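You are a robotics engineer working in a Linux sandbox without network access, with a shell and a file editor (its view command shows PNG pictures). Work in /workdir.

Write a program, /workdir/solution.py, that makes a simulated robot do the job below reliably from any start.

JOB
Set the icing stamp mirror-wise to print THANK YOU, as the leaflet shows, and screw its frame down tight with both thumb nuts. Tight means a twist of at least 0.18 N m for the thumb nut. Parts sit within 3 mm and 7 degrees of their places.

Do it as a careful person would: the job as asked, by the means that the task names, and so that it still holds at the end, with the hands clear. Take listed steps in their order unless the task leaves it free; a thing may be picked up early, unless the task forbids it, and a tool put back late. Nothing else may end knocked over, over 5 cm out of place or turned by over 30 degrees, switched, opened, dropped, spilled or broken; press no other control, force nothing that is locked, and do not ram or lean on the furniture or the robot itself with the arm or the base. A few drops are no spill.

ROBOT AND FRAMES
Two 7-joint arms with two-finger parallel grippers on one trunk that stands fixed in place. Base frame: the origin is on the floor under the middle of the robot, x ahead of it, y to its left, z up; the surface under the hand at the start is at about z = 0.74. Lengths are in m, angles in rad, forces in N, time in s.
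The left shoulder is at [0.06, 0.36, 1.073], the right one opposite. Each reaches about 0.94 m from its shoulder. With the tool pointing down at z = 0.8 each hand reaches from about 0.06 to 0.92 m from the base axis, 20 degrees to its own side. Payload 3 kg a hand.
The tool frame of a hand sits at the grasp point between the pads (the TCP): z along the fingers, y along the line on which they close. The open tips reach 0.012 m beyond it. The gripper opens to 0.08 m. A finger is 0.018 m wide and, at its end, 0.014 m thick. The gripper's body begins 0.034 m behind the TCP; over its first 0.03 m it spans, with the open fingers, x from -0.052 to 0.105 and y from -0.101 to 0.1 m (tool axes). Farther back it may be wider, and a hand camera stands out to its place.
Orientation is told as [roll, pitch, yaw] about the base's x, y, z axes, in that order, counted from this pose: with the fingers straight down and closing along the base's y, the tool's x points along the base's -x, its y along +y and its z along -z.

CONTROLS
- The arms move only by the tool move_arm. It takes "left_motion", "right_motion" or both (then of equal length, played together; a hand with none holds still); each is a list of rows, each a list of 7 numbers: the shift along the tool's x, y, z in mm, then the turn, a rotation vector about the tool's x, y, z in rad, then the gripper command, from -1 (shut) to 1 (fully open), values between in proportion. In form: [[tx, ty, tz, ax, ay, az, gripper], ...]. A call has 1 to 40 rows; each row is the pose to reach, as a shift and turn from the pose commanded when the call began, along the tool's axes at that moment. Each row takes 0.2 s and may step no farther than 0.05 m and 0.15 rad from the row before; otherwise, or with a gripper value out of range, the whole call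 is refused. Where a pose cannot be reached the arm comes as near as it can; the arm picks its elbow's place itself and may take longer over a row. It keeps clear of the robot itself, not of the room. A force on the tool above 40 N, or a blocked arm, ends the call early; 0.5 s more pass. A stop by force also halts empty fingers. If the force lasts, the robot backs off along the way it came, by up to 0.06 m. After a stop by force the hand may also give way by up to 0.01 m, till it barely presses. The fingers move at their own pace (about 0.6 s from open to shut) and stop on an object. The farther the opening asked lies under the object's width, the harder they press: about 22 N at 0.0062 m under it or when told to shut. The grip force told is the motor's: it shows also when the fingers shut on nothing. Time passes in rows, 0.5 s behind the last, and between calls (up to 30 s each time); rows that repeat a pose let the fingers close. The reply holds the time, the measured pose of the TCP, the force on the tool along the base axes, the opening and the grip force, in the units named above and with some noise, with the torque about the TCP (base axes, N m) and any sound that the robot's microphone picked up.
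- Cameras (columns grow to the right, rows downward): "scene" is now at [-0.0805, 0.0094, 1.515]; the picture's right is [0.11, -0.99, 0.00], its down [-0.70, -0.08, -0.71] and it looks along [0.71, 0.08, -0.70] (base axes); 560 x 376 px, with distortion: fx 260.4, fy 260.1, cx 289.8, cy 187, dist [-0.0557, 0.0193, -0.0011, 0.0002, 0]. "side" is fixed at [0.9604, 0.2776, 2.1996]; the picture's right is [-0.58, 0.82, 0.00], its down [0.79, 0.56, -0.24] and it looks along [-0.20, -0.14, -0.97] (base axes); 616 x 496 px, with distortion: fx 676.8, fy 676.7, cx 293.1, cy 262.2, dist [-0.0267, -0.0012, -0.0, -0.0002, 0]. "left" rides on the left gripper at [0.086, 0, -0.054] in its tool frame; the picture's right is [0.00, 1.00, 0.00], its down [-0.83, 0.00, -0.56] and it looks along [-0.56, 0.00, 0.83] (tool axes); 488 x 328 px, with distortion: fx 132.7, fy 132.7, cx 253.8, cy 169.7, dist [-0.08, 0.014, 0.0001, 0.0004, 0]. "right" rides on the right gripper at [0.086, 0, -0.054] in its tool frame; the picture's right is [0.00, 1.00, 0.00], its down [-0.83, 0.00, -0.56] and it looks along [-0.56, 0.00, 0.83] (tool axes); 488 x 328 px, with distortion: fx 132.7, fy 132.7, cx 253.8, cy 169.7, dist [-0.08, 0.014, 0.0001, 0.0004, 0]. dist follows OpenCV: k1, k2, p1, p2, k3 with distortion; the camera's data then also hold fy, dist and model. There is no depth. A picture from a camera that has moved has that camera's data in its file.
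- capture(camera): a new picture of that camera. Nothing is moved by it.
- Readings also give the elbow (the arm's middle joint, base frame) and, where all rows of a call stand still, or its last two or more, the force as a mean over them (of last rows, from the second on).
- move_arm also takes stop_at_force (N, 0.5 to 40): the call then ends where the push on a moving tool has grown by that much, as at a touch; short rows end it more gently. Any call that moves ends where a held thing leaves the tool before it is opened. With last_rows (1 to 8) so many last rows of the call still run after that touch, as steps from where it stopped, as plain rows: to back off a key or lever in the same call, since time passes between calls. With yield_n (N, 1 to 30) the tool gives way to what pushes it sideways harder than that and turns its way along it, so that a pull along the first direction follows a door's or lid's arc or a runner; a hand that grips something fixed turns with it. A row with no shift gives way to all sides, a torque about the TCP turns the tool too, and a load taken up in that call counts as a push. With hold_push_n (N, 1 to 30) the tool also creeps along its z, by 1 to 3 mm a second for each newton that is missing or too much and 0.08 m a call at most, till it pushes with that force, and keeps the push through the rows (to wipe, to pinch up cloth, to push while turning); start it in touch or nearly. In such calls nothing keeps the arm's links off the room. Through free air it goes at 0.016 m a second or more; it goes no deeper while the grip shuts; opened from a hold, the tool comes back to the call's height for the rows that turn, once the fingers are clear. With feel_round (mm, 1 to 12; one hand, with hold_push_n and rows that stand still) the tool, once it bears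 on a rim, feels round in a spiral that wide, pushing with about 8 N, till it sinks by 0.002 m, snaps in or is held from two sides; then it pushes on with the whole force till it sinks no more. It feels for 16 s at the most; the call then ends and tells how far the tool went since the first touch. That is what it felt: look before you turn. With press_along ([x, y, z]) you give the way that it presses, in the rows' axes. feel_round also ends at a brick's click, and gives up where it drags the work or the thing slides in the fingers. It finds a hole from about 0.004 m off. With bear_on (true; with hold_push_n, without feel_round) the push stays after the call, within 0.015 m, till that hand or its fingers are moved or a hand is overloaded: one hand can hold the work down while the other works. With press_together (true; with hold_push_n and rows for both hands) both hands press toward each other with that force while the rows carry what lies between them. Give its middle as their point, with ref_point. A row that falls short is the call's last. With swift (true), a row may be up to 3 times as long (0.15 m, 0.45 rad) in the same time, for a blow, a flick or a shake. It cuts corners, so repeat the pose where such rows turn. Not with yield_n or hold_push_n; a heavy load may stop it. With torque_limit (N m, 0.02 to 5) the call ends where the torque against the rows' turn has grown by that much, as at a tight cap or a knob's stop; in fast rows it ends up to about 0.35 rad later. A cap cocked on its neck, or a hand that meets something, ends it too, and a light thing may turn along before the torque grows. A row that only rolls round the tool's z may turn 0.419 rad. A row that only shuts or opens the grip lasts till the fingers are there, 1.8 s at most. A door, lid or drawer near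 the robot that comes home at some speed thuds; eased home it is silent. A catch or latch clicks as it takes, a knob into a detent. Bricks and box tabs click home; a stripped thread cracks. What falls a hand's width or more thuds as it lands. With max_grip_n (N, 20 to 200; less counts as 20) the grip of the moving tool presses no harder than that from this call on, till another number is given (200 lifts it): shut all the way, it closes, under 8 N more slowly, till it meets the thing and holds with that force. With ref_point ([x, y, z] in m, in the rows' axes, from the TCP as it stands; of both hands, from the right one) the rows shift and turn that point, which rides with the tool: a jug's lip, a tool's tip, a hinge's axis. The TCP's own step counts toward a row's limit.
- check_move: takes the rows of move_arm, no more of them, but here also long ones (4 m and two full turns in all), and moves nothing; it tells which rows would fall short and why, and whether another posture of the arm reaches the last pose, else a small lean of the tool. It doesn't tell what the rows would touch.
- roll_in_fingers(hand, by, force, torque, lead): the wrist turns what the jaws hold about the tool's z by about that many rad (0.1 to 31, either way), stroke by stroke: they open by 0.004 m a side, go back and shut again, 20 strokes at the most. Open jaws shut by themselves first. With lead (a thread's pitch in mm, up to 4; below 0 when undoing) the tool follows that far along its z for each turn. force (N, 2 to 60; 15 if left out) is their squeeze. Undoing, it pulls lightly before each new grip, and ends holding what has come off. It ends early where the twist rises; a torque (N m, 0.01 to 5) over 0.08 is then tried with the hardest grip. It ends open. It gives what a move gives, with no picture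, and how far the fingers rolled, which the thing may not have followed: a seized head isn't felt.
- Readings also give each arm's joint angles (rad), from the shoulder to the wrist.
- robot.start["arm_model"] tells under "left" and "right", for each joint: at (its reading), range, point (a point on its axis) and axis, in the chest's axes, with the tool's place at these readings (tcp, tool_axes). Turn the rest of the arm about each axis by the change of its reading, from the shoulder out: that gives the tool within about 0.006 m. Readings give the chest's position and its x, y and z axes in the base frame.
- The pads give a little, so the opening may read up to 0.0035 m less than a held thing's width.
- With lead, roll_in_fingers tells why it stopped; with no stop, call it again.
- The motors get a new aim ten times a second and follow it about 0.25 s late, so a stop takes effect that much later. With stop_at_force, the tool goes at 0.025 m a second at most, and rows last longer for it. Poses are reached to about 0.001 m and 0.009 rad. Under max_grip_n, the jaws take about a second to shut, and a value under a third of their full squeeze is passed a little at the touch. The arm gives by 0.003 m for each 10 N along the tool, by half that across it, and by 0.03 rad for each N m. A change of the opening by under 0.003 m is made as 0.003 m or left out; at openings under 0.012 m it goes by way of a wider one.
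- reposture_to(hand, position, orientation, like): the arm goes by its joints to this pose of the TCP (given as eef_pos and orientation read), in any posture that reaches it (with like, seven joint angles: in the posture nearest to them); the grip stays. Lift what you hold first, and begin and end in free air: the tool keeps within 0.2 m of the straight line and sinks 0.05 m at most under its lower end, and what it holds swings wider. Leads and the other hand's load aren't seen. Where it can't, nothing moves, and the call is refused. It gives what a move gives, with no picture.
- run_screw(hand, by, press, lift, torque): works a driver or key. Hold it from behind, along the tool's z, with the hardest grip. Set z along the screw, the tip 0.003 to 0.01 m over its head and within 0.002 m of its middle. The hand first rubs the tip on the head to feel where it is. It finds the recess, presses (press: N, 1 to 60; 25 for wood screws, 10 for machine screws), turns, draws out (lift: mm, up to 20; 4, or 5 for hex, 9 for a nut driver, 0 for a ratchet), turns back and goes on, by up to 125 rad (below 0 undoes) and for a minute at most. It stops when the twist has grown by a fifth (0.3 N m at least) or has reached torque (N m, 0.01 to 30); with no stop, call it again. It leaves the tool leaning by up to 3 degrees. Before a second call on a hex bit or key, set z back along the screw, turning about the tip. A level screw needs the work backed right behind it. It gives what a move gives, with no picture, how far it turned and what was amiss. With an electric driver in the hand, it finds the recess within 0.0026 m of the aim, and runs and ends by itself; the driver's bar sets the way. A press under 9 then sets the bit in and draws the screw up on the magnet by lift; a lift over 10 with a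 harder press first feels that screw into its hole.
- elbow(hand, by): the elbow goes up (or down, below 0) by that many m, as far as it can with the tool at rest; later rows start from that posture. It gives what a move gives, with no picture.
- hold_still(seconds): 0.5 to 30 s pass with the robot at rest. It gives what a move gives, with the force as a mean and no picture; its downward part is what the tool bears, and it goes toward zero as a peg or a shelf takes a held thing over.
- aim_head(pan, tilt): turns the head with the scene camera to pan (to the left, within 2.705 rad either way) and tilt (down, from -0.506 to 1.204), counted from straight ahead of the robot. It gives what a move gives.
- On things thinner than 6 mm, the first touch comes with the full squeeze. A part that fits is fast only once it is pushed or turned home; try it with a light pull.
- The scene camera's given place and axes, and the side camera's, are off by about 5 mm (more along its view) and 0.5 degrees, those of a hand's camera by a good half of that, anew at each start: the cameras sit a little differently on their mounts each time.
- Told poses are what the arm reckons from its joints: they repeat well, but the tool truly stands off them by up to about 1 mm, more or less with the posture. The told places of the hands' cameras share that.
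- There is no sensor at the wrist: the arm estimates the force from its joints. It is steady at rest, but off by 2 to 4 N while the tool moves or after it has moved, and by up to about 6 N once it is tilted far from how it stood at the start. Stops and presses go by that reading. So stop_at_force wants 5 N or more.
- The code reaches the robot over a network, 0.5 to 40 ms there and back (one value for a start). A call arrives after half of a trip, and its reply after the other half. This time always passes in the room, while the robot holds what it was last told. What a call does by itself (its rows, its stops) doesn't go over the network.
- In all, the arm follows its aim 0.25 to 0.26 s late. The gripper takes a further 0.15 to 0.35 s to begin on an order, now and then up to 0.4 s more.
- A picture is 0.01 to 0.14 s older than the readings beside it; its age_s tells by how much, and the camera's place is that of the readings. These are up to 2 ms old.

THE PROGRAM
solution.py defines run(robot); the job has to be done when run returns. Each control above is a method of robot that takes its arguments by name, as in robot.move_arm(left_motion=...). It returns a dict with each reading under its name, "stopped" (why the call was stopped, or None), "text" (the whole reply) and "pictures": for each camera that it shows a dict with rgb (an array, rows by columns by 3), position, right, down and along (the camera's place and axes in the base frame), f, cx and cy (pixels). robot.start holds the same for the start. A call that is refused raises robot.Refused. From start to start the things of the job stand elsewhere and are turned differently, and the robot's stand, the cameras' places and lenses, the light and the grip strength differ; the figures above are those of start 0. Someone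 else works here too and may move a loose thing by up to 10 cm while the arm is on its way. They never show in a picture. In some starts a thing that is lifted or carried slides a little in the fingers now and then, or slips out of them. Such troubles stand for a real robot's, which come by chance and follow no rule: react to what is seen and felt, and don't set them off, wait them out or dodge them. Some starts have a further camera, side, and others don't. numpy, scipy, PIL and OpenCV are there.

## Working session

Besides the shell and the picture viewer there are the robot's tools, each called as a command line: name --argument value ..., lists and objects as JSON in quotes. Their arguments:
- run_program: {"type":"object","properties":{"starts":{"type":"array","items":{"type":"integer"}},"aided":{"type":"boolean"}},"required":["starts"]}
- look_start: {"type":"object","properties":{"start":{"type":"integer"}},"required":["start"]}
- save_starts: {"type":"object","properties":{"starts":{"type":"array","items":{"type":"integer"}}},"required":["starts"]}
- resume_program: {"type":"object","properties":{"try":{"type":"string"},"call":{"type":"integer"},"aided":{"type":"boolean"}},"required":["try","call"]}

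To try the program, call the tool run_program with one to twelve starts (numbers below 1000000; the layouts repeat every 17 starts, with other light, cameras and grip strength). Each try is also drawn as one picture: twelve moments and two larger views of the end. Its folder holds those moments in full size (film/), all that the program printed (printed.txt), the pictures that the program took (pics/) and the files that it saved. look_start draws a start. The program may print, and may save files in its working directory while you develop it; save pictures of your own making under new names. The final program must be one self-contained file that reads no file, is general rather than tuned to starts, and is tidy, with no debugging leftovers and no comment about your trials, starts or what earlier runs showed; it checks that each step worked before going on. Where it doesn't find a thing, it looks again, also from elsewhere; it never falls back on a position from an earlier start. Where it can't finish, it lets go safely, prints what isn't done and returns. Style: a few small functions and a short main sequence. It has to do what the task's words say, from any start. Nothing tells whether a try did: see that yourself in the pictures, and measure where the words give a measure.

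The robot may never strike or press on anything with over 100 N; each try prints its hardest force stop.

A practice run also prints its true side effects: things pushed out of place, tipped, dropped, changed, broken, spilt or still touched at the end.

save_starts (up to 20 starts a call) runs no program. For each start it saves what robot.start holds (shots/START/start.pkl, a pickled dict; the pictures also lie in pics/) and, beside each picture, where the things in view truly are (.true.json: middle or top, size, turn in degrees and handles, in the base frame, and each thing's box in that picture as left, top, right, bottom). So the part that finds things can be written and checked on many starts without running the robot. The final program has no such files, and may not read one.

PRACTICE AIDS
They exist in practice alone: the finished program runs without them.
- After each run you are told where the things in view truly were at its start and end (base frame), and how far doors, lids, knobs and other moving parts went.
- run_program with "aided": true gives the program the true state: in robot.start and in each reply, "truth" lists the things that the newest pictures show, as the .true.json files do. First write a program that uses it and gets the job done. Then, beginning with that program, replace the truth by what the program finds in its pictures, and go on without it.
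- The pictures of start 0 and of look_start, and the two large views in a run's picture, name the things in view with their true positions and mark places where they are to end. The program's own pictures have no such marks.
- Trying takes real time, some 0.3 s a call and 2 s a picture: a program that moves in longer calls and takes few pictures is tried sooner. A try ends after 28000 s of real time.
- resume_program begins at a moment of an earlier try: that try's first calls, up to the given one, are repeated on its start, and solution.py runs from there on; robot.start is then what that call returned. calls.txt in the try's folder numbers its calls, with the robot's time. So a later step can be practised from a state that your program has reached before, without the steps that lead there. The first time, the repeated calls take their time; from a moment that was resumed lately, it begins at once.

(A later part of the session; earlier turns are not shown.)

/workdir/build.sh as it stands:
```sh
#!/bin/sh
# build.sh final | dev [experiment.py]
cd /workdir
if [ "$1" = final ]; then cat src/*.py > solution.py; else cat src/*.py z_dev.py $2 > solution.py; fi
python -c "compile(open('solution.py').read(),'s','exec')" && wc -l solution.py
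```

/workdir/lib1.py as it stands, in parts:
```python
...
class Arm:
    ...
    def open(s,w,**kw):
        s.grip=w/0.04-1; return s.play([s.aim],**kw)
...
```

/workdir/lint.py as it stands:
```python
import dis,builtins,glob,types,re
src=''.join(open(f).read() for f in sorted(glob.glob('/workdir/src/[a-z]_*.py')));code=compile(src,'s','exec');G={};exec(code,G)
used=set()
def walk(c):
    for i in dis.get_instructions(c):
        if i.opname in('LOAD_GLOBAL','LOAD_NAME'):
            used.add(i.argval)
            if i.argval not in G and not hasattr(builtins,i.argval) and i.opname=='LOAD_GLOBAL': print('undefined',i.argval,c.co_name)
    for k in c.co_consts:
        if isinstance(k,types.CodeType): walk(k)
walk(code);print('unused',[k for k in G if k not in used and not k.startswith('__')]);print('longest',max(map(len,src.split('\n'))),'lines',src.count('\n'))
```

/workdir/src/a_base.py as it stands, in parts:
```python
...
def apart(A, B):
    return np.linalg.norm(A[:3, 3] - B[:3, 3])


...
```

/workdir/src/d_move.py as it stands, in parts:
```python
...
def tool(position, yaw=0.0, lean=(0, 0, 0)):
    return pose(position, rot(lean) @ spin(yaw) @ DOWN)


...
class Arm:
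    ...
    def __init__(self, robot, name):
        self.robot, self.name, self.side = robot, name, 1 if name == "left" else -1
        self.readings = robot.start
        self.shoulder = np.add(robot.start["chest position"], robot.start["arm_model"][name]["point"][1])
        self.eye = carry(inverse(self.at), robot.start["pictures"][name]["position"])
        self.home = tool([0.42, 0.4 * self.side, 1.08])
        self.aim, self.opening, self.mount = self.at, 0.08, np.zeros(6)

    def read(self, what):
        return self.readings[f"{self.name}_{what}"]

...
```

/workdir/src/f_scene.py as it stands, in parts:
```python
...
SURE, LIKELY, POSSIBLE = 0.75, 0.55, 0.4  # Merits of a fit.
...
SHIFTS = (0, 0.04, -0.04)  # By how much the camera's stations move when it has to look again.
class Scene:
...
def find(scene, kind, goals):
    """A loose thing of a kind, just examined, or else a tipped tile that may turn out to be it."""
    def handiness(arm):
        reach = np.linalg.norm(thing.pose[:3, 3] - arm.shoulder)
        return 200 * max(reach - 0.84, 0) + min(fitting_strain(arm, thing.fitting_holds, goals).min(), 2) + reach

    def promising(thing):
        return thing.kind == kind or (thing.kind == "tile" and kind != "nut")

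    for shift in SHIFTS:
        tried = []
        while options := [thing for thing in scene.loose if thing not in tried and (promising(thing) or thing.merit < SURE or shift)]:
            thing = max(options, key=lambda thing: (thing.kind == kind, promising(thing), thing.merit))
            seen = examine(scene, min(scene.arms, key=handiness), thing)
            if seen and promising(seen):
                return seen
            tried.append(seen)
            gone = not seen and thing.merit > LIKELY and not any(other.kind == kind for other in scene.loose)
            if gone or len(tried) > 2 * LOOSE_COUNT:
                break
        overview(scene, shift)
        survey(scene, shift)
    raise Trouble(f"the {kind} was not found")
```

```bash
cd /workdir; grep -v ELBOW runs/028_start3/log.txt | cut -c1-220 | sed -n 1,200p
```

```text
[0 0s] STATE frame
[3 857s]   locate BLOCK 1 0.58 moved [-0.01 -0.34  0.  ] -0.05
[6 860s]   locate FRAME 1 0.94 moved [0.81 0.37 0.65] -0.27
[6 860s]  take left (559.5 45.8 780.2 yaw -90.2 lean -0) open 14 cost 0.0
[11 866s]  held [ 0.32 50.5  12.69] width 0.0027 27.9
[17 872s] DROPPED 0.55 stamp block [0.744, 0.045, 0.771] yaw -90.0 tilt 0; stamp frame [0.682, 0.044, 0.79] yaw -90.0 tilt 22; frame rest [0.611, 0.045, 0.758] yaw -90.0 tilt 0;
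[17 872s] TROUBLE in lay_frame dropped
[17 872s] let_go left False
[17 872s] let_go right False
[25 884s]   locate BOARD 2 0.93 moved [ 2.67 -2.73  0.  ] 0.06
[25 884s]  spot_frame (682.9 43.9 787.9 yaw -89.9 tilt 21.7) 0.94 stamp frame [0.682, 0.044, 0.79] yaw -90.0 tilt 22;
[25 884s] TROUBLE in locate a part of the stamp is not where it was seen
[25 884s] STATE frame
[30 895s]   locate FRAME 1 0.89 moved [ 0.06  0.55 -0.48] -0.25
[30 895s]  take left (631.2 44.6 780.9 yaw -90.1 lean 0) open 14 cost 0.0
[34 900s]  held [ 0.53 50.5  13.32] width 0.0027 28.1
[36 903s] let_go left True
[37 906s]     move_arm ["stopped in row 3 (left hand): the force on the tool changed by as much as was asked; the commanded pose now lies on the row's line, as far along as the tool got"]
[37 906s]   go False (558.8 45.2 756.0 yaw -89.9 lean 0) err [ 0.29 -0.49 25.9 ] F [2.7, -2.3, 0.4]
[48 921s]   locate BOARD 2 0.97 moved [ 1.22 -3.1   0.  ] 0.07
[48 921s]  spot_frame (609.8 45.1 767.0 yaw -90.1 tilt 0.0) 0.96 stamp frame [0.61, 0.045, 0.771] yaw -90.0 tilt 0;
[48 921s]   locate BLOCK 2 0.57 moved [ 0.63 -2.79  0.  ] 0.35
[48 921s] overview (705.2 44.9 752.0 yaw -89.9 tilt 0.0) (744.6 45.2 776.6 yaw -89.7 tilt 0.0) (609.8 45.1 767.0 yaw -90.1 tilt 0.0)
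[55 930s]   locate BLOCK 2 0.63 moved [-0.92 -0.34  0.  ] -0.03
[55 930s]    looks K 0.73
[55 930s]    looks N 0.69
[55 930s]    looks A 0.94
[55 930s]    looks H 0.85
[55 930s]    looks T 0.87
[55 930s]    looks heart 0.87
[55 930s]    looks U 0.72
[55 930s]    looks O 0.81
[55 930s]    looks Y 0.83
[55 930s]    looks heart 0.87
[55 930s] STATE frame
[61 940s]   locate BLOCK 1 0.60 moved [0.11 0.26 0.  ] -0.40
[63 942s]   locate FRAME 1 0.93 moved [0.31 0.39 0.  ] 0.21
[63 942s]  take left (559.6 45.4 780.0 yaw -89.9 lean 0) open 14 cost 0.0
[68 949s]  held [-0.3 50.5 13.6] width 0.0027 27.9
[73 954s] DROPPED 0.85 stamp block [0.744, 0.045, 0.771] yaw -90.0 tilt 0; stamp frame [0.724, 0.046, 0.803] yaw -90.0 tilt 0; frame rest [0.612, 0.044, 0.758] yaw -90.0 tilt 0;
[73 954s] TROUBLE in lay_frame dropped
[73 954s] let_go left False
[73 954s] let_go right False
[81 965s]   locate BOARD 2 0.95 moved [-3.02 -3.66  0.  ] -0.08
[81 965s]  spot_frame (722.5 45.9 799.6 yaw -89.7 tilt 0.8) 0.78 stamp frame [0.724, 0.046, 0.803] yaw -90.0 tilt 0;
[81 965s] TROUBLE in locate a part of the stamp is not where it was seen
[81 965s] STATE frame
[86 976s]   locate FRAME 1 0.85 moved [ 1.47  0.22 -0.27] -0.17
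[86 976s]  take left (673.4 46.0 811.7 yaw -89.8 lean -0) open 14 cost 0.0
[92 982s]  held [ 0.21 50.5  12.77] width 0.0027 27.7
[94 984s] let_go left True
[95 987s]     move_arm ["stopped in row 3 (left hand): the force on the tool changed by as much as was asked; the commanded pose now lies on the row's line, as far along as the tool got"]
[95 987s]   go False (559.3 45.2 756.0 yaw -90.1 lean 0) err [ 0.82 -0.3  24.5 ] F [1.8, 0.4, 1.2]
[103 999s]   locate BOARD 2 0.97 moved [ 1.51 -3.7   0.  ] 0.10
[103 999s]  spot_frame (609.6 44.4 767.0 yaw -90.6 tilt 0.0) 0.96 stamp frame [0.61, 0.044, 0.771] yaw -91.0 tilt 0;
[103 999s]   locate BLOCK 2 0.55 moved [ 0.04 -3.4   0.  ] 0.04
[103 999s] overview (705.5 44.3 752.0 yaw -89.9 tilt 0.0) (744.0 44.6 776.6 yaw -90.0 tilt 0.0) (609.6 44.4 767.0 yaw -90.6 tilt 0.0)
[109 1007s]   locate BLOCK 2 0.64 moved [-0.32  0.16  0.  ] 0.22
[109 1007s]    looks K 0.76
[109 1007s]    looks N 0.72
[109 1007s]    looks A 0.90
[109 1007s]    looks H 0.91
[109 1007s]    looks T 0.90
[109 1007s]    looks heart 0.90
[109 1007s]    looks U 0.79
[109 1007s]    looks O 0.84
[109 1007s]    looks Y 0.88
[109 1007s]    looks heart 0.88
[109 1007s] STATE frame
[115 1018s]   locate BLOCK 1 0.56 moved [-0.06  0.4   0.  ] -0.36
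[117 1020s]   locate FRAME 1 0.93 moved [1.02 0.84 0.  ] -0.23
[117 1020s]  take left (560.1 45.9 780.0 yaw -90.8 lean 0) open 14 cost 0.0
[122 1027s]  held [-0.11 50.5  13.2 ] width 0.0027 27.7
[127 1031s] DROPPED 0.25 stamp block [0.744, 0.045, 0.771] yaw -90.0 tilt 0; stamp frame [0.641, 0.044, 0.776] yaw -90.0 tilt 5; frame rest [0.612, 0.045, 0.758] yaw -90.0 tilt 0;
[127 1031s] TROUBLE in lay_frame dropped
[127 1031s] let_go left False
[127 1031s] let_go right False
[133 1040s]   locate BOARD 2 0.97 moved [ 1.38 -3.36  0.  ] 0.11
[133 1040s]  spot_frame (643.3 44.9 767.0 yaw -89.2 tilt 0.0) 0.92 stamp frame [0.641, 0.044, 0.776] yaw -90.0 tilt 5;
[133 1040s]   locate BLOCK 2 0.49 moved [ 1.11 -3.18  0.  ] 0.03
[133 1040s] overview (705.4 44.6 752.0 yaw -89.9 tilt 0.0) (745.1 44.8 776.6 yaw -90.0 tilt 0.0) (643.3 44.9 767.0 yaw -89.2 tilt 0.0)
[133 1040s] survey
[187 1107s]   locate BOARD 16 0.87 moved [-1.87  0.26  0.  ] -0.06
[187 1107s]   locate FRAME 16 0.44 moved [-1.53 -0.42  0.  ] -0.39
[187 1107s] loose nut:0.86(628,287) nut:0.89(575,-209)
[187 1107s] STATE frame
[191 1114s]   locate FRAME 1 0.92 moved [0.18 0.43 5.2 ] -0.18
[191 1114s]  take left (590.5 44.8 780.5 yaw -89.8 lean -0) open 14 cost 0.0
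[195 1119s]  held [-0.1  50.5  11.93] width 0.0027 27.9
[197 1121s] let_go left True
[198 1124s]     move_arm ["stopped in row 3 (left hand): the force on the tool changed by as much as was asked; the commanded pose now lies on the row's line, as far along as the tool got"]
[198 1124s]   go False (559.1 44.8 756.0 yaw -90.6 lean 0) err [ 1.04 -0.05 23.4 ] F [3.1, -0.1, 1.5]
[208 1137s]   locate BOARD 2 0.97 moved [ 1.25 -3.61  0.  ] 0.02
[208 1137s]  spot_frame (610.4 44.2 767.0 yaw -90.3 tilt 0.0) 0.96 stamp frame [0.61, 0.044, 0.771] yaw -90.0 tilt 0;
[208 1137s]   locate BLOCK 2 0.55 moved [ 0.64 -3.37  0.  ] 0.29
[208 1137s] overview (705.3 44.4 752.0 yaw -90.0 tilt 0.0) (744.6 44.6 776.6 yaw -89.7 tilt 0.0) (610.4 44.2 767.0 yaw -90.3 tilt 0.0)
[213 1145s]   locate BLOCK 2 0.64 moved [-0.34  0.34  0.  ] -0.02
[213 1145s]    looks K 0.77
[213 1145s]    looks N 0.75
[213 1145s]    looks A 0.94
[213 1145s]    looks H 0.88
[213 1145s]    looks T 0.88
[213 1145s]    looks heart 0.90
[213 1145s]    looks U 0.76
[213 1145s]    looks O 0.83
[213 1145s]    looks Y 0.86
[213 1145s]    looks heart 0.89
[213 1145s] STATE frame
[220 1158s]   locate BLOCK 1 0.60 moved [-0.05  0.06  0.  ] -0.35
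[222 1160s]   locate FRAME 1 0.94 moved [0.35 0.4  1.03] -0.08
[222 1160s]  take left (560.2 45.0 780.7 yaw -90.4 lean -0) open 14 cost 0.0
[226 1166s]  held [ 0.82 50.5  13.26] width 0.0027 28.2
[231 1171s] DROPPED 0.7 stamp block [0.744, 0.045, 0.771] yaw -90.0 tilt 0; stamp frame [0.699, 0.043, 0.786] yaw -90.0 tilt 16; frame rest [0.612, 0.044, 0.758] yaw -90.0 tilt 0;
[231 1171s] TROUBLE in lay_frame dropped
[231 1171s] let_go left False
[231 1171s] let_go right False
[237 1181s]   locate BOARD 2 0.93 moved [ 3.11 -2.63  0.  ] 0.00
[237 1181s]  spot_frame (699.4 42.8 783.1 yaw -89.6 tilt 17.2) 0.83 stamp frame [0.699, 0.043, 0.786] yaw -90.0 tilt 16;
[237 1181s] TROUBLE in locate a part of the stamp is not where it was seen
[237 1181s] STATE frame
[242 1192s]   locate FRAME 1 0.74 moved [ 0.93  0.83 -0.36] -0.43
[242 1192s]  take left (648.2 43.7 781.0 yaw -90.1 lean 0) open 14 cost 0.0
[246 1198s]  held [ 0.77 50.5  13.08] width 0.0027 28.1
[248 1200s] let_go left True
[249 1203s]     move_arm ["stopped in row 3 (left hand): the force on the tool changed by as much as was asked; the commanded pose now lies on the row's line, as far along as the tool got"]
[249 1203s]   go False (559.9 44.5 756.0 yaw -90.3 lean 0) err [ 0.07 -0.73 25.3 ] F [1.8, 0.4, 2.1]
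[257 1215s]   locate BOARD 2 0.97 moved [ 1.35 -3.29  0.  ] 0.03
[257 1215s]  spot_frame (610.5 44.0 767.0 yaw -90.4 tilt 0.0) 0.96 stamp frame [0.611, 0.043, 0.771] yaw -90.0 tilt 0;
[257 1215s]   locate BLOCK 2 0.56 moved [ 0.98 -2.93  0.  ] -0.05
[257 1215s] overview (705.3 44.7 752.0 yaw -90.0 tilt 0.0) (745.0 45.1 776.6 yaw -90.0 tilt 0.0) (610.5 44.0 767.0 yaw -90.4 tilt 0.0)
[264 1224s]   locate BLOCK 2 0.63 moved [-0.65 -0.3   0.  ] 0.33
[264 1224s]    looks K 0.74
[264 1224s]    looks N 0.75
[264 1224s]    looks A 0.94
[264 1224s]    looks H 0.90
[264 1224s]    looks T 0.90
[264 1224s]    looks heart 0.86
[264 1224s]    looks U 0.78
[264 1224s]    looks O 0.82
[264 1224s]    looks Y 0.93
[264 1224s]    looks heart 0.93
[264 1224s] STATE frame
[271 1237s]   locate BLOCK 1 0.59 moved [0.27 0.46 0.  ] -0.41
[273 1239s]   locate FRAME 1 0.93 moved [0.7  0.16 0.  ] 0.12
[273 1239s]  take left (560.7 44.4 780.0 yaw -90.3 lean 0) open 14 cost 0.0
[277 1245s]  held [-0.61 50.5  12.9 ] width 0.0027 27.8
[280 1247s]   in hand stamp frame [-1.41 50.52  8.8 ] yaw -90.0 tilt 1 w 0.0027
[280 1247s]   locate FRAME 1 0.78 moved [0.07 0.37 0.64] -0.17
[283 1250s]   in hand letter o tile [-0.65 28.    8.3 ] yaw 90.0 tilt 0 w 0.0027
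[283 1250s]   locate FRAME 1 0.49 moved [-0.44  0.3   0.23] -0.12
[283 1250s]  frame True (-0.4 -0.5 0.8 yaw -0.2 tilt 0.2) TRUE stamp frame d=[ 0.9 -1.7  3.7] yaw -90.0 tilt 0
[286 1252s]   locate FRAME 1 0.58 moved [ 0.3  -0.94 -0.07] 0.20
[286 1252s]  frame True (0.5 -0.2 0.7 yaw -0.0 tilt 0.7) TRUE stamp frame d=[ 0.6 -0.7  3.8] yaw -90.0 tilt 0
[286 1252s] letter t tile [0.766, -0.002, 0.784] yaw -90.0 tilt 0; letter h tile [0.766, 0.021, 0.784] yaw 90.0 tilt 0; letter a tile [0.767, 0.045, 0.784] yaw -90.0 tilt 0; letter n tile [0.766, 0.068, 0.784] yaw 90.0 t
[286 1252s] STATE screw_onleft
[290 1257s]   locate STAMP 1 0.84 moved [ 0.11 -0.69  0.  ] 0.06
[290 1257s]    true (744.7 44.5 776.6 yaw -90.1 tilt 0.0) [(-90.0, [0.744, 0.045, 0.771]), (-73.0, [0.628, 0.286, 0.757]), (57.0, [0.575, -0.209, 0.757])]
[290 1257s]  gap left inf thumb nut [0.628, 0.286, 0.757] yaw -73.0 tilt 0; thumb nut [0.575, -0.209, 0.757] yaw 57.0 tilt 0;
[290 1257s] STATE bring nut
[301 1271s] examine left nut -> nut 0.90 (575.1 -209.6 757.5 yaw 2.6 tilt 0.0) TRUE thumb nut d=[-0.1  0.6 -0.5] yaw 57.0 tilt 0
[301 1271s]  take left (575.1 -209.6 766.5 yaw 2.6 lean 0) open 46 cost 3.5
[308 1287s]  held [-0.36  0.    8.7 ] width 0.026 27.8
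[313 1293s]   in hand thumb nut [-0.63  0.32  8.8 ] yaw 54.0 tilt 0 w 0.026
[313 1293s]   locate STAMP 1 0.83 moved [ 0.07 -0.16  0.  ] 0.07
[313 1293s]    true (744.8 44.4 776.6 yaw -90.0 tilt 0.0) [(-90.0, [0.744, 0.045, 0.771]), (-73.0, [0.628, 0.286, 0.757]), (54.0, [0.745, 0.139, 0.825])]
[314 1295s]   go True (744.4 138.4 808.1 yaw 0.0 lean 0) err [0.31 0.32 0.1 ] F [3.5, 1.0, 3.8]
[317 1297s]   go True (744.4 138.4 799.6 yaw 0.0 lean 0) err [-0.09 -0.08 -0.2 ] F [1.9, 0.2, 5.5]
[320 1300s]   locate STAMP 1 0.82 moved [ 0.11 -0.38  0.  ] -0.10
[320 1300s]    true (744.9 44.0 776.6 yaw -90.1 tilt 0.0) [(-90.0, [0.745, 0.044, 0.771]), (-73.0, [0.628, 0.286, 0.757]), (54.0, [0.745, 0.138, 0.791])]
[320 1300s]    looks nut 1.00
[320 1300s]  check True (-94.9 -0.6 14.8 yaw 92.0 tilt 0.0) TRUE thumb nut d=[ 0.5 -0.9 -0.4] yaw 54.0 tilt 0
[328 1311s]   locate STAMP 1 0.42 moved [-0.99  1.62  0.  ] 0.51
[328 1311s]    true (743.9 45.6 776.6 yaw -89.6 tilt 0.0) [(-90.0, [0.745, 0.044, 0.771]), (-73.0, [0.628, 0.286, 0.757]), (54.0, [0.745, 0.138, 0.791])]
[334 1320s]   locate STAMP 1 0.78 moved [ 1.54 -1.29  0.  ] -0.43
[334 1320s]    true (745.4 44.3 776.6 yaw -90.0 tilt 0.0) [(-90.0, [0.745, 0.045, 0.771]), (-73.0, [0.628, 0.286, 0.757]), (54.0, [0.745, 0.139, 0.791])]
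[337 1322s]   locate STAMP 1 0.75 moved [ 0.13 -0.38  0.  ] -0.05
[337 1322s]    true (745.6 43.9 776.6 yaw -90.1 tilt 0.0) [(-90.0, [0.745, 0.045, 0.771]), (-73.0, [0.628, 0.286, 0.757]), (54.0, [0.745, 0.139, 0.791])]
[341 1389s]     roll_in_fingers ['fingers rolled: 19.722', 'strokes: 7']
[341 1389s]  roll False (743.5 139.1 795.4 yaw 129.6 lean 1) 0.041 [-0.07, 0.3, 0.16] [[0.7117, -0.0481, 0.7916], [1.1, 0.1, 11.6], [-0.002, -0.003, 1.58]]
[344 1396s]   locate STAMP 1 0.75 moved [-0.23  0.24  0.  ] 0.49
[344 1396s]    true (745.4 44.2 776.6 yaw -89.6 tilt 0.0) [(-89.0, [0.745, 0.045, 0.771]), (-73.0, [0.628, 0.286, 0.757]), (0.0, [0.744, 0.139, 0.788])]
[349 1471s]     roll_in_fingers ['fingers rolled: 18.012', 'strokes: 8', 'stopped: the twist at the wrist rose to the torque asked for']
[349 1471s]  roll True (742.8 139.4 795.3 yaw -136.2 lean -0) 0.0415 [-0.11, 0.38, 0.04] [[0.712, -0.0483, 0.7915], [1.4, 1.2, 12.4], [-0.004, -0.003, 1.579]]
[357 1484s]   locate STAMP 1 0.83 moved [-0.75  0.54  0.  ] 0.28
[357 1484s]    true (744.6 44.7 776.6 yaw -89.3 tilt 0.0) [(-89.0, [0.744, 0.045, 0.771]), (-73.0, [0.628, 0.286, 0.757]), (29.0, [0.743, 0.139, 0.785])]
[357 1484s]  gap left -1.2988373246292095 thumb nut [0.628, 0.286, 0.757] yaw -73.0 tilt 0; thumb nut [0.743, 0.139, 0.785] yaw 29.0 tilt 0;
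[357 1484s] screw_on left True thumb nut [0.628, 0.286, 0.757] yaw -73.0 tilt 0; thumb nut [0.743, 0.139, 0.785] yaw 29.0 tilt 0; stamp block [0.744, 0.045, 0.771] yaw -89.0 tilt 0; stamp frame [0.745, 0.045, 0.784] yaw 
[357 1484s] STATE screw_onright
[362 1493s]   locate STAMP 1 0.82 moved [-0.36  1.56  0.  ] 0.31
[362 1493s]    true (744.2 46.3 776.6 yaw -89.0 tilt 0.0) [(-89.0, [0.744, 0.045, 0.771]), (-73.0, [0.628, 0.286, 0.757]), (29.0, [0.743, 0.139, 0.785])]
[362 1493s]  gap right inf thumb nut [0.628, 0.286, 0.757] yaw -73.0 tilt 0; thumb nut [0.743, 0.139, 0.785] yaw 29.0 tilt 0;
[362 1493s] STATE bring nut
[373 1512s] examine left nut -> nut 0.92 (628.6 286.0 757.5 yaw 1.8 tilt 0.0) TRUE thumb nut d=[-0.6  0.  -0.5] yaw -73.0 tilt 0
[373 1512s]  fitting cost 644.9
[373 1512s]  regrasp cost 15.6 left (600.0 -198.0 766.5 yaw 112.5 lean 0)
[373 1512s]  take left (628.6 286.0 766.5 yaw 24.3 lean 0) open 46 cost 3.5
[381 1528s]  held [ 0.08 -0.    8.5 ] width 0.026 28.7
[394 1549s] STATE bring nut
[407 1571s] examine right nut -> nut 0.93 (599.0 -198.9 757.5 yaw 1.5 tilt 0.0) TRUE thumb nut d=[-0.  -0.1 -0.5] yaw 15.0 tilt 0
[407 1571s]  take right (599.0 -198.9 766.5 yaw 1.5 lean 0) open 46 cost 3.5
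```

```bash
cd /workdir; grep -v ELBOW runs/028_start3/log.txt | cut -c1-200 | sed -n '201,400p' | grep -v "locate STAMP" | cut -c1-170; echo; grep ELBOW runs/028_start3/log.txt | awk -F'[][]' '{split($4,a,","); if (a[2]>0.425) print $0}' | cut -c1-150 | tail -20
```

```text
[414 1586s]  held [-0.35  0.    9.4 ] width 0.0255 27.6
[418 1590s]   in hand thumb nut [-0.18 -0.2   9.3 ] yaw 15.0 tilt 0 w 0.0255
[418 1590s]    true (744.0 46.3 776.6 yaw -89.0 tilt 0.0) [(-89.0, [0.744, 0.045, 0.771]), (15.0, [0.745, -0.048, 0.826]), (29.0, [0.743, 0.139, 0.785])]
[419 1591s]   go True (745.4 -47.7 808.8 yaw 1.0 lean -0) err [-0.47 -0.2   0.4 ] F [-0.9, -0.4, -0.1]
[424 1595s]   go True (745.4 -47.7 800.3 yaw 1.0 lean -0) err [-0.17 -0.   -0.2 ] F [0.8, -1.9, -0.6]
[427 1598s]    true (744.2 47.2 776.6 yaw -89.1 tilt 0.0) [(-89.0, [0.744, 0.046, 0.771]), (15.0, [0.745, -0.048, 0.791]), (29.0, [0.743, 0.14, 0.785])]
[427 1598s]    looks nut 1.00
[427 1598s]  check True (94.8 -0.3 14.8 yaw 92.1 tilt 0.0) TRUE thumb nut d=[-0.4 -0.4 -0.4] yaw 15.0 tilt 0
[435 1612s]    true (744.6 45.6 776.6 yaw -89.1 tilt 0.0) [(-89.0, [0.744, 0.046, 0.771]), (15.0, [0.745, -0.048, 0.791]), (29.0, [0.743, 0.14, 0.785])]
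[441 1623s]    true (744.5 46.4 776.6 yaw -89.2 tilt 0.0) [(-89.0, [0.745, 0.046, 0.771]), (14.0, [0.745, -0.048, 0.791]), (29.0, [0.744, 0.14, 0.785])]
[444 1626s]    true (744.7 47.3 776.6 yaw -89.2 tilt 0.0) [(-89.0, [0.745, 0.046, 0.771]), (14.0, [0.746, -0.048, 0.791]), (29.0, [0.744, 0.14, 0.785])]
[449 1694s]     roll_in_fingers ['fingers rolled: 15.708', 'strokes: 6']
[449 1694s]  roll False (747.2 -48.4 795.4 yaw -0.8 lean -1) 0.0408 [0.07, 0.18, -0.12] [[0.7096, 0.1391, 0.7913], [3.5, -0.4, 11.6], [0.002, -0.002, -1.553]]
[451 1695s]    true (745.9 47.0 776.6 yaw -89.0 tilt 0.0) [(-89.0, [0.746, 0.045, 0.771]), (-166.0, [0.747, -0.049, 0.788]), (29.0, [0.744, 0.139, 0.785])]
[453 1762s]     roll_in_fingers ['fingers rolled: 16.406', 'strokes: 6']
[453 1762s]  roll False (748.3 -48.4 794.0 yaw -40.4 lean -0) 0.0408 [0.04, -0.02, -0.13] [[0.7094, 0.1394, 0.7913], [2.2, -0.3, 12.8], [0.002, -0.002, -1.553]]
[456 1765s]    true (746.7 47.9 776.6 yaw -88.6 tilt 0.0) [(-89.0, [0.746, 0.046, 0.771]), (-25.0, [0.748, -0.048, 0.786]), (29.0, [0.744, 0.14, 0.785])]
[460 1813s]     roll_in_fingers ['fingers rolled: 6.667', 'strokes: 5', 'stopped: the twist at the wrist rose to the torque asked for']
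[460 1813s]  roll True (748.4 -47.8 797.1 yaw 33.5 lean -0) 0.0405 [-0.13, 0.04, -0.18] [[0.7095, 0.1395, 0.7913], [3.4, 0.2, 10.9], [0.0, -0.002, -1.555]]
[469 1824s]    true (746.1 47.3 776.6 yaw -88.5 tilt 0.0) [(-89.0, [0.746, 0.046, 0.771]), (-10.0, [0.748, -0.048, 0.785]), (29.0, [0.744, 0.14, 0.785])]
[469 1824s]  gap right -1.3459626166406613 thumb nut [0.748, -0.048, 0.785] yaw -10.0 tilt 0; thumb nut [0.744, 0.14, 0.785] yaw 29.0 tilt 0;
[469 1824s] screw_on right True thumb nut [0.748, -0.048, 0.785] yaw -10.0 tilt 0; thumb nut [0.744, 0.14, 0.785] yaw 29.0 tilt 0; stamp block [0.746, 0.046, 0.771] yaw -
[469 1824s] STATE tightenleft
[473 1829s]    true (745.8 47.5 776.6 yaw -88.2 tilt 0.0) [(-89.0, [0.746, 0.046, 0.771]), (-10.0, [0.748, -0.048, 0.785]), (29.0, [0.744, 0.14, 0.785])]
[474 1832s]   go True (714.8 -48.6 795.1 yaw 91.8 lean 0) err [ 0.95  0.25 -0.6 ] F [1.4, -1.9, 0.2]
[479 1838s]    true (746.7 46.2 776.6 yaw -88.7 tilt 0.0) [(-89.0, [0.747, 0.046, 0.771]), (-10.0, [0.749, -0.048, 0.785]), (30.0, [0.744, 0.14, 0.785])]
[480 1840s]   go True (744.6 140.2 797.4 yaw 1.3 lean 0) err [1.03 0.99 0.3 ] F [2.2, 0.6, 3.1]
[482 1842s]    true (747.0 45.7 776.6 yaw -88.6 tilt 0.0) [(-89.0, [0.747, 0.046, 0.771]), (-10.0, [0.749, -0.048, 0.785]), (30.0, [0.744, 0.14, 0.785])]
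[487 1849s]     move_arm ['stopped in row 10 (left hand): the torque grew by the amount asked; the commanded pose is now the measured one']
[490 1851s]    true (747.7 45.5 776.6 yaw -88.8 tilt 0.0) [(-89.0, [0.747, 0.046, 0.771]), (-10.0, [0.749, -0.048, 0.785]), (29.0, [0.745, 0.14, 0.785])]
[492 1855s]     move_arm ['stopped in row 8 (left hand): the torque grew by the amount asked; the commanded pose is now the measured one']
[495 1856s]    true (747.9 45.1 776.6 yaw -89.0 tilt 0.0) [(-89.0, [0.748, 0.046, 0.771]), (-10.0, [0.749, -0.048, 0.785]), (31.0, [0.746, 0.14, 0.785])]
[500 1862s]     move_arm ['stopped in row 8 (left hand): the torque grew by the amount asked; the commanded pose is now the measured one']
[501 1863s]  wring (0.22, 3, 10) True
[503 1864s]    true (747.9 45.0 776.6 yaw -88.9 tilt 0.0) [(-89.0, [0.748, 0.046, 0.771]), (-10.0, [0.749, -0.048, 0.785]), (33.0, [0.746, 0.14, 0.785])]
[505 1867s]     move_arm ['stopped in row 9 (left hand): the torque grew by the amount asked; the commanded pose is now the measured one']
[508 1869s]    true (748.7 44.8 776.6 yaw -89.3 tilt 0.0) [(-89.0, [0.748, 0.045, 0.771]), (-10.0, [0.75, -0.048, 0.785]), (31.0, [0.747, 0.139, 0.785])]
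[510 1873s]     move_arm ['stopped in row 10 (left hand): the torque grew by the amount asked; the commanded pose is now the measured one']
[513 1875s]    true (749.2 44.3 776.6 yaw -89.5 tilt 0.0) [(-89.0, [0.749, 0.045, 0.771]), (-11.0, [0.75, -0.049, 0.785]), (30.0, [0.748, 0.139, 0.785])]
[516 1880s]     move_arm ['stopped in row 12 (left hand): the torque grew by the amount asked; the commanded pose is now the measured one']
[517 1881s]  wring (0.35, 3, 12) True
[526 1891s]    true (750.1 44.1 776.6 yaw -90.4 tilt 0.0) [(-90.0, [0.75, 0.045, 0.771]), (-11.0, [0.749, -0.049, 0.785]), (23.0, [0.75, 0.139, 0.785])]
[526 1891s]  gap left -1.316819934512381 thumb nut [0.749, -0.049, 0.785] yaw -11.0 tilt 0; thumb nut [0.75, 0.139, 0.785] yaw 23.0 tilt 0;
[526 1891s] tighten left True thumb nut [0.749, -0.049, 0.785] yaw -11.0 tilt 0; thumb nut [0.75, 0.139, 0.785] yaw 23.0 tilt 0; stamp block [0.75, 0.045, 0.771] yaw -90.
[526 1891s] STATE tightenright
[530 1896s]    true (749.4 44.0 776.6 yaw -90.9 tilt 0.0) [(-90.0, [0.75, 0.045, 0.771]), (-11.0, [0.749, -0.049, 0.785]), (23.0, [0.75, 0.139, 0.785])]
[531 1898s]   go True (716.8 139.5 795.1 yaw -90.9 lean 0) err [ 0.46 -0.3   0.2 ] F [2.5, 0.8, 3.2]
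[535 1906s]    true (750.8 45.2 776.6 yaw -90.2 tilt 0.0) [(-91.0, [0.75, 0.044, 0.771]), (-12.0, [0.75, -0.05, 0.785]), (23.0, [0.751, 0.138, 0.785])]
[536 1908s]   go True (750.4 -48.8 797.4 yaw -0.2 lean 0) err [-1.19  0.65  0.5 ] F [0.9, -2.8, -1.5]
[539 1911s]    true (750.8 45.2 776.6 yaw -90.3 tilt 0.0) [(-91.0, [0.751, 0.044, 0.771]), (-12.0, [0.75, -0.05, 0.785]), (23.0, [0.751, 0.138, 0.785])]
[542 1914s]     move_arm ['stopped in row 7 (right hand): the torque grew by the amount asked; the commanded pose is now the measured one']
[546 1917s]    true (750.8 44.8 776.6 yaw -90.4 tilt 0.0) [(-91.0, [0.751, 0.044, 0.771]), (-12.0, [0.75, -0.05, 0.785]), (23.0, [0.752, 0.138, 0.785])]
[548 1924s]     move_arm ['stopped in row 19 (right hand): the torque grew by the amount asked; the commanded pose is now the measured one']
[552 1928s]    true (750.4 45.2 776.6 yaw -90.6 tilt 0.0) [(-91.0, [0.75, 0.044, 0.771]), (-22.0, [0.749, -0.05, 0.785]), (22.0, [0.752, 0.138, 0.785])]
[554 1931s]     move_arm ['stopped in row 7 (right hand): the torque grew by the amount asked; the commanded pose is now the measured one']
[555 1932s]  wring (0.22, 3, 10) True
[558 1933s]    true (750.2 45.2 776.6 yaw -90.8 tilt 0.0) [(-91.0, [0.75, 0.044, 0.771]), (-22.0, [0.749, -0.05, 0.785]), (22.0, [0.752, 0.138, 0.785])]
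[560 1936s]     move_arm ['stopped in row 8 (right hand): the torque grew by the amount asked; the commanded pose is now the measured one']
[564 1939s]    true (750.4 45.1 776.6 yaw -90.7 tilt 0.0) [(-91.0, [0.75, 0.044, 0.771]), (-23.0, [0.749, -0.05, 0.785]), (22.0, [0.752, 0.138, 0.785])]
[566 1942s]     move_arm ['stopped in row 8 (right hand): the torque grew by the amount asked; the commanded pose is now the measured one']
[570 1945s]    true (750.2 45.0 776.6 yaw -90.8 tilt 0.0) [(-91.0, [0.75, 0.044, 0.771]), (-24.0, [0.749, -0.05, 0.785]), (22.0, [0.752, 0.138, 0.785])]
[575 1951s]     move_arm ['stopped in row 7 (right hand): the torque grew by the amount asked; the commanded pose is now the measured one']
[576 1952s]  wring (0.35, 3, 12) True
[586 1964s]    true (750.3 45.3 776.6 yaw -90.7 tilt 0.0) [(-91.0, [0.75, 0.044, 0.771]), (-24.0, [0.748, -0.05, 0.785]), (22.0, [0.752, 0.138, 0.785])]
[586 1964s]  gap right -1.926552045530272 thumb nut [0.748, -0.05, 0.785] yaw -24.0 tilt 0; thumb nut [0.752, 0.138, 0.785] yaw 22.0 tilt 0;
[586 1964s] tighten right True thumb nut [0.748, -0.05, 0.785] yaw -24.0 tilt 0; thumb nut [0.752, 0.138, 0.785] yaw 22.0 tilt 0; stamp block [0.75, 0.044, 0.771] yaw -91
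[586 1964s] let_go right False
[588 1968s] let_go left False
[588 1968s] END real 1915 cpu 21 pictures 105 rss 308 elbows 0.4691 -0.486 66

[207 1137s]     ELBOW move_arm [-0.0509, 0.4259, 1.373] [0.165, -0.3231, 1.3799] [0.4199, 0.3994, 1.0795] [0.5798, -0.15, 1.0194]
[209 1141s]     ELBOW move_arm [-0.0509, 0.4259, 1.373] [0.3459, -0.2098, 1.1211] [0.4198, 0.3995, 1.0795] [0.7455, 0.044, 0.8348]
[211 1143s]     ELBOW move_arm [-0.0509, 0.4259, 1.373] [0.346, -0.209, 1.1181] [0.4199, 0.3992, 1.0796] [0.733, 0.064, 0.8349]
[212 1145s]     ELBOW move_arm [-0.0499, 0.426, 1.3731] [0.344, -0.204, 1.1109] [0.4199, 0.3992, 1.0796] [0.7246, 0.0784, 0.8348]
[214 1146s]     ELBOW elbow [-0.0512, 0.4259, 1.3731] [0.338, -0.1941, 1.1148] [0.4195, 0.4001, 1.0796] [0.725, 0.0783, 0.8344]
[215 1150s]     ELBOW move_arm [-0.0512, 0.4259, 1.3731] [0.157, -0.3272, 1.383] [0.4196, 0.3997, 1.0797] [0.5561, -0.1869, 0.9712]
[216 1153s]     ELBOW move_arm [-0.0512, 0.4259, 1.3731] [-0.0488, -0.3681, 1.3809] [0.4196, 0.3997, 1.0796] [0.4191, -0.3999, 1.0798]
[235 1178s]     ELBOW move_arm [-0.0501, 0.4439, 1.369] [-0.0488, -0.3681, 1.3809] [0.4198, 0.3995, 1.08] [0.4196, -0.3999, 1.08]
[236 1181s]     ELBOW move_arm [-0.0511, 0.4439, 1.368] [0.1451, -0.3189, 1.3859] [0.4193, 0.3995, 1.0796] [0.5405, -0.11, 1.0195]
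[238 1186s]     ELBOW move_arm [-0.05, 0.4439, 1.3689] [-0.0491, -0.3709, 1.3809] [0.4195, 0.3995, 1.0795] [0.4194, -0.4, 1.0797]
[255 1212s]     ELBOW move_arm [-0.0498, 0.4319, 1.3719] [-0.0491, -0.3709, 1.3809] [0.4207, 0.4001, 1.0802] [0.4195, -0.3997, 1.0797]
[256 1215s]     ELBOW move_arm [-0.0498, 0.4319, 1.3719] [0.1648, -0.322, 1.38] [0.4208, 0.4001, 1.0802] [0.5791, -0.1497, 1.0185]
[258 1218s]     ELBOW move_arm [-0.0498, 0.4319, 1.3719] [0.345, -0.2081, 1.12] [0.4208, 0.3999, 1.0802] [0.7446, 0.0438, 0.8338]
[260 1220s]     ELBOW move_arm [-0.0498, 0.4319, 1.3719] [0.345, -0.206, 1.116] [0.4208, 0.3998, 1.0802] [0.7321, 0.0655, 0.8333]
[261 1222s]     ELBOW move_arm [-0.0498, 0.4319, 1.3719] [0.3439, -0.2031, 1.1121] [0.4208, 0.3999, 1.0802] [0.7254, 0.0786, 0.8333]
[262 1223s]     ELBOW move_arm [-0.0498, 0.4319, 1.3719] [0.3439, -0.2031, 1.1121] [0.4208, 0.3999, 1.0802] [0.7253, 0.0786, 0.8333]
[263 1224s]     ELBOW move_arm [-0.0498, 0.4319, 1.3719] [0.3439, -0.2032, 1.111] [0.4208, 0.3999, 1.0802] [0.724, 0.079, 0.834]
[265 1225s]     ELBOW elbow [-0.0498, 0.4319, 1.3719] [0.337, -0.1921, 1.1161] [0.4207, 0.4001, 1.0802] [0.7238, 0.0802, 0.8348]
[266 1228s]     ELBOW move_arm [-0.0501, 0.431, 1.3719] [0.1569, -0.3269, 1.383] [0.4208, 0.4, 1.0802] [0.5552, -0.1861, 0.9708]
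[267 1232s]     ELBOW move_arm [-0.0501, 0.431, 1.3719] [-0.0472, -0.3749, 1.381] [0.4208, 0.3999, 1.0802] [0.4203, -0.4003, 1.0801]
```

```bash
cd /workdir; python - <<'E'
import re
p='src/d_move.py'; s=open(p).read()
s=s.replace("self.home = tool([0.42, 0.4 * self.side, 1.08])","self.home = tool([0.5, 0.4 * self.side, 1.15])")
open(p,'w').write(s)
p='src/f_scene.py'; s=open(p).read()
old="""            thing = max(options, key=lambda thing: (thing.kind == kind, promising(thing), thing.merit))
"""
new="""            thing = max(options, key=rank)
"""
assert old in s
s=s.replace(old,new)
old="""    for shift in SHIFTS:
        tried = []
"""
new="""    def rank(thing):
        return thing.kind == kind, promising(thing), min(thing.merit, LIKELY), -apart(thing.pose, goals[0])

    for shift in SHIFTS:
        tried = []
"""
assert old in s
s=s.replace(old,new)
open(p,'w').write(s)
E
./build.sh dev; python lint.py
```

```text
1550 solution.py
unused ['run']
longest 138 lines 1438
```

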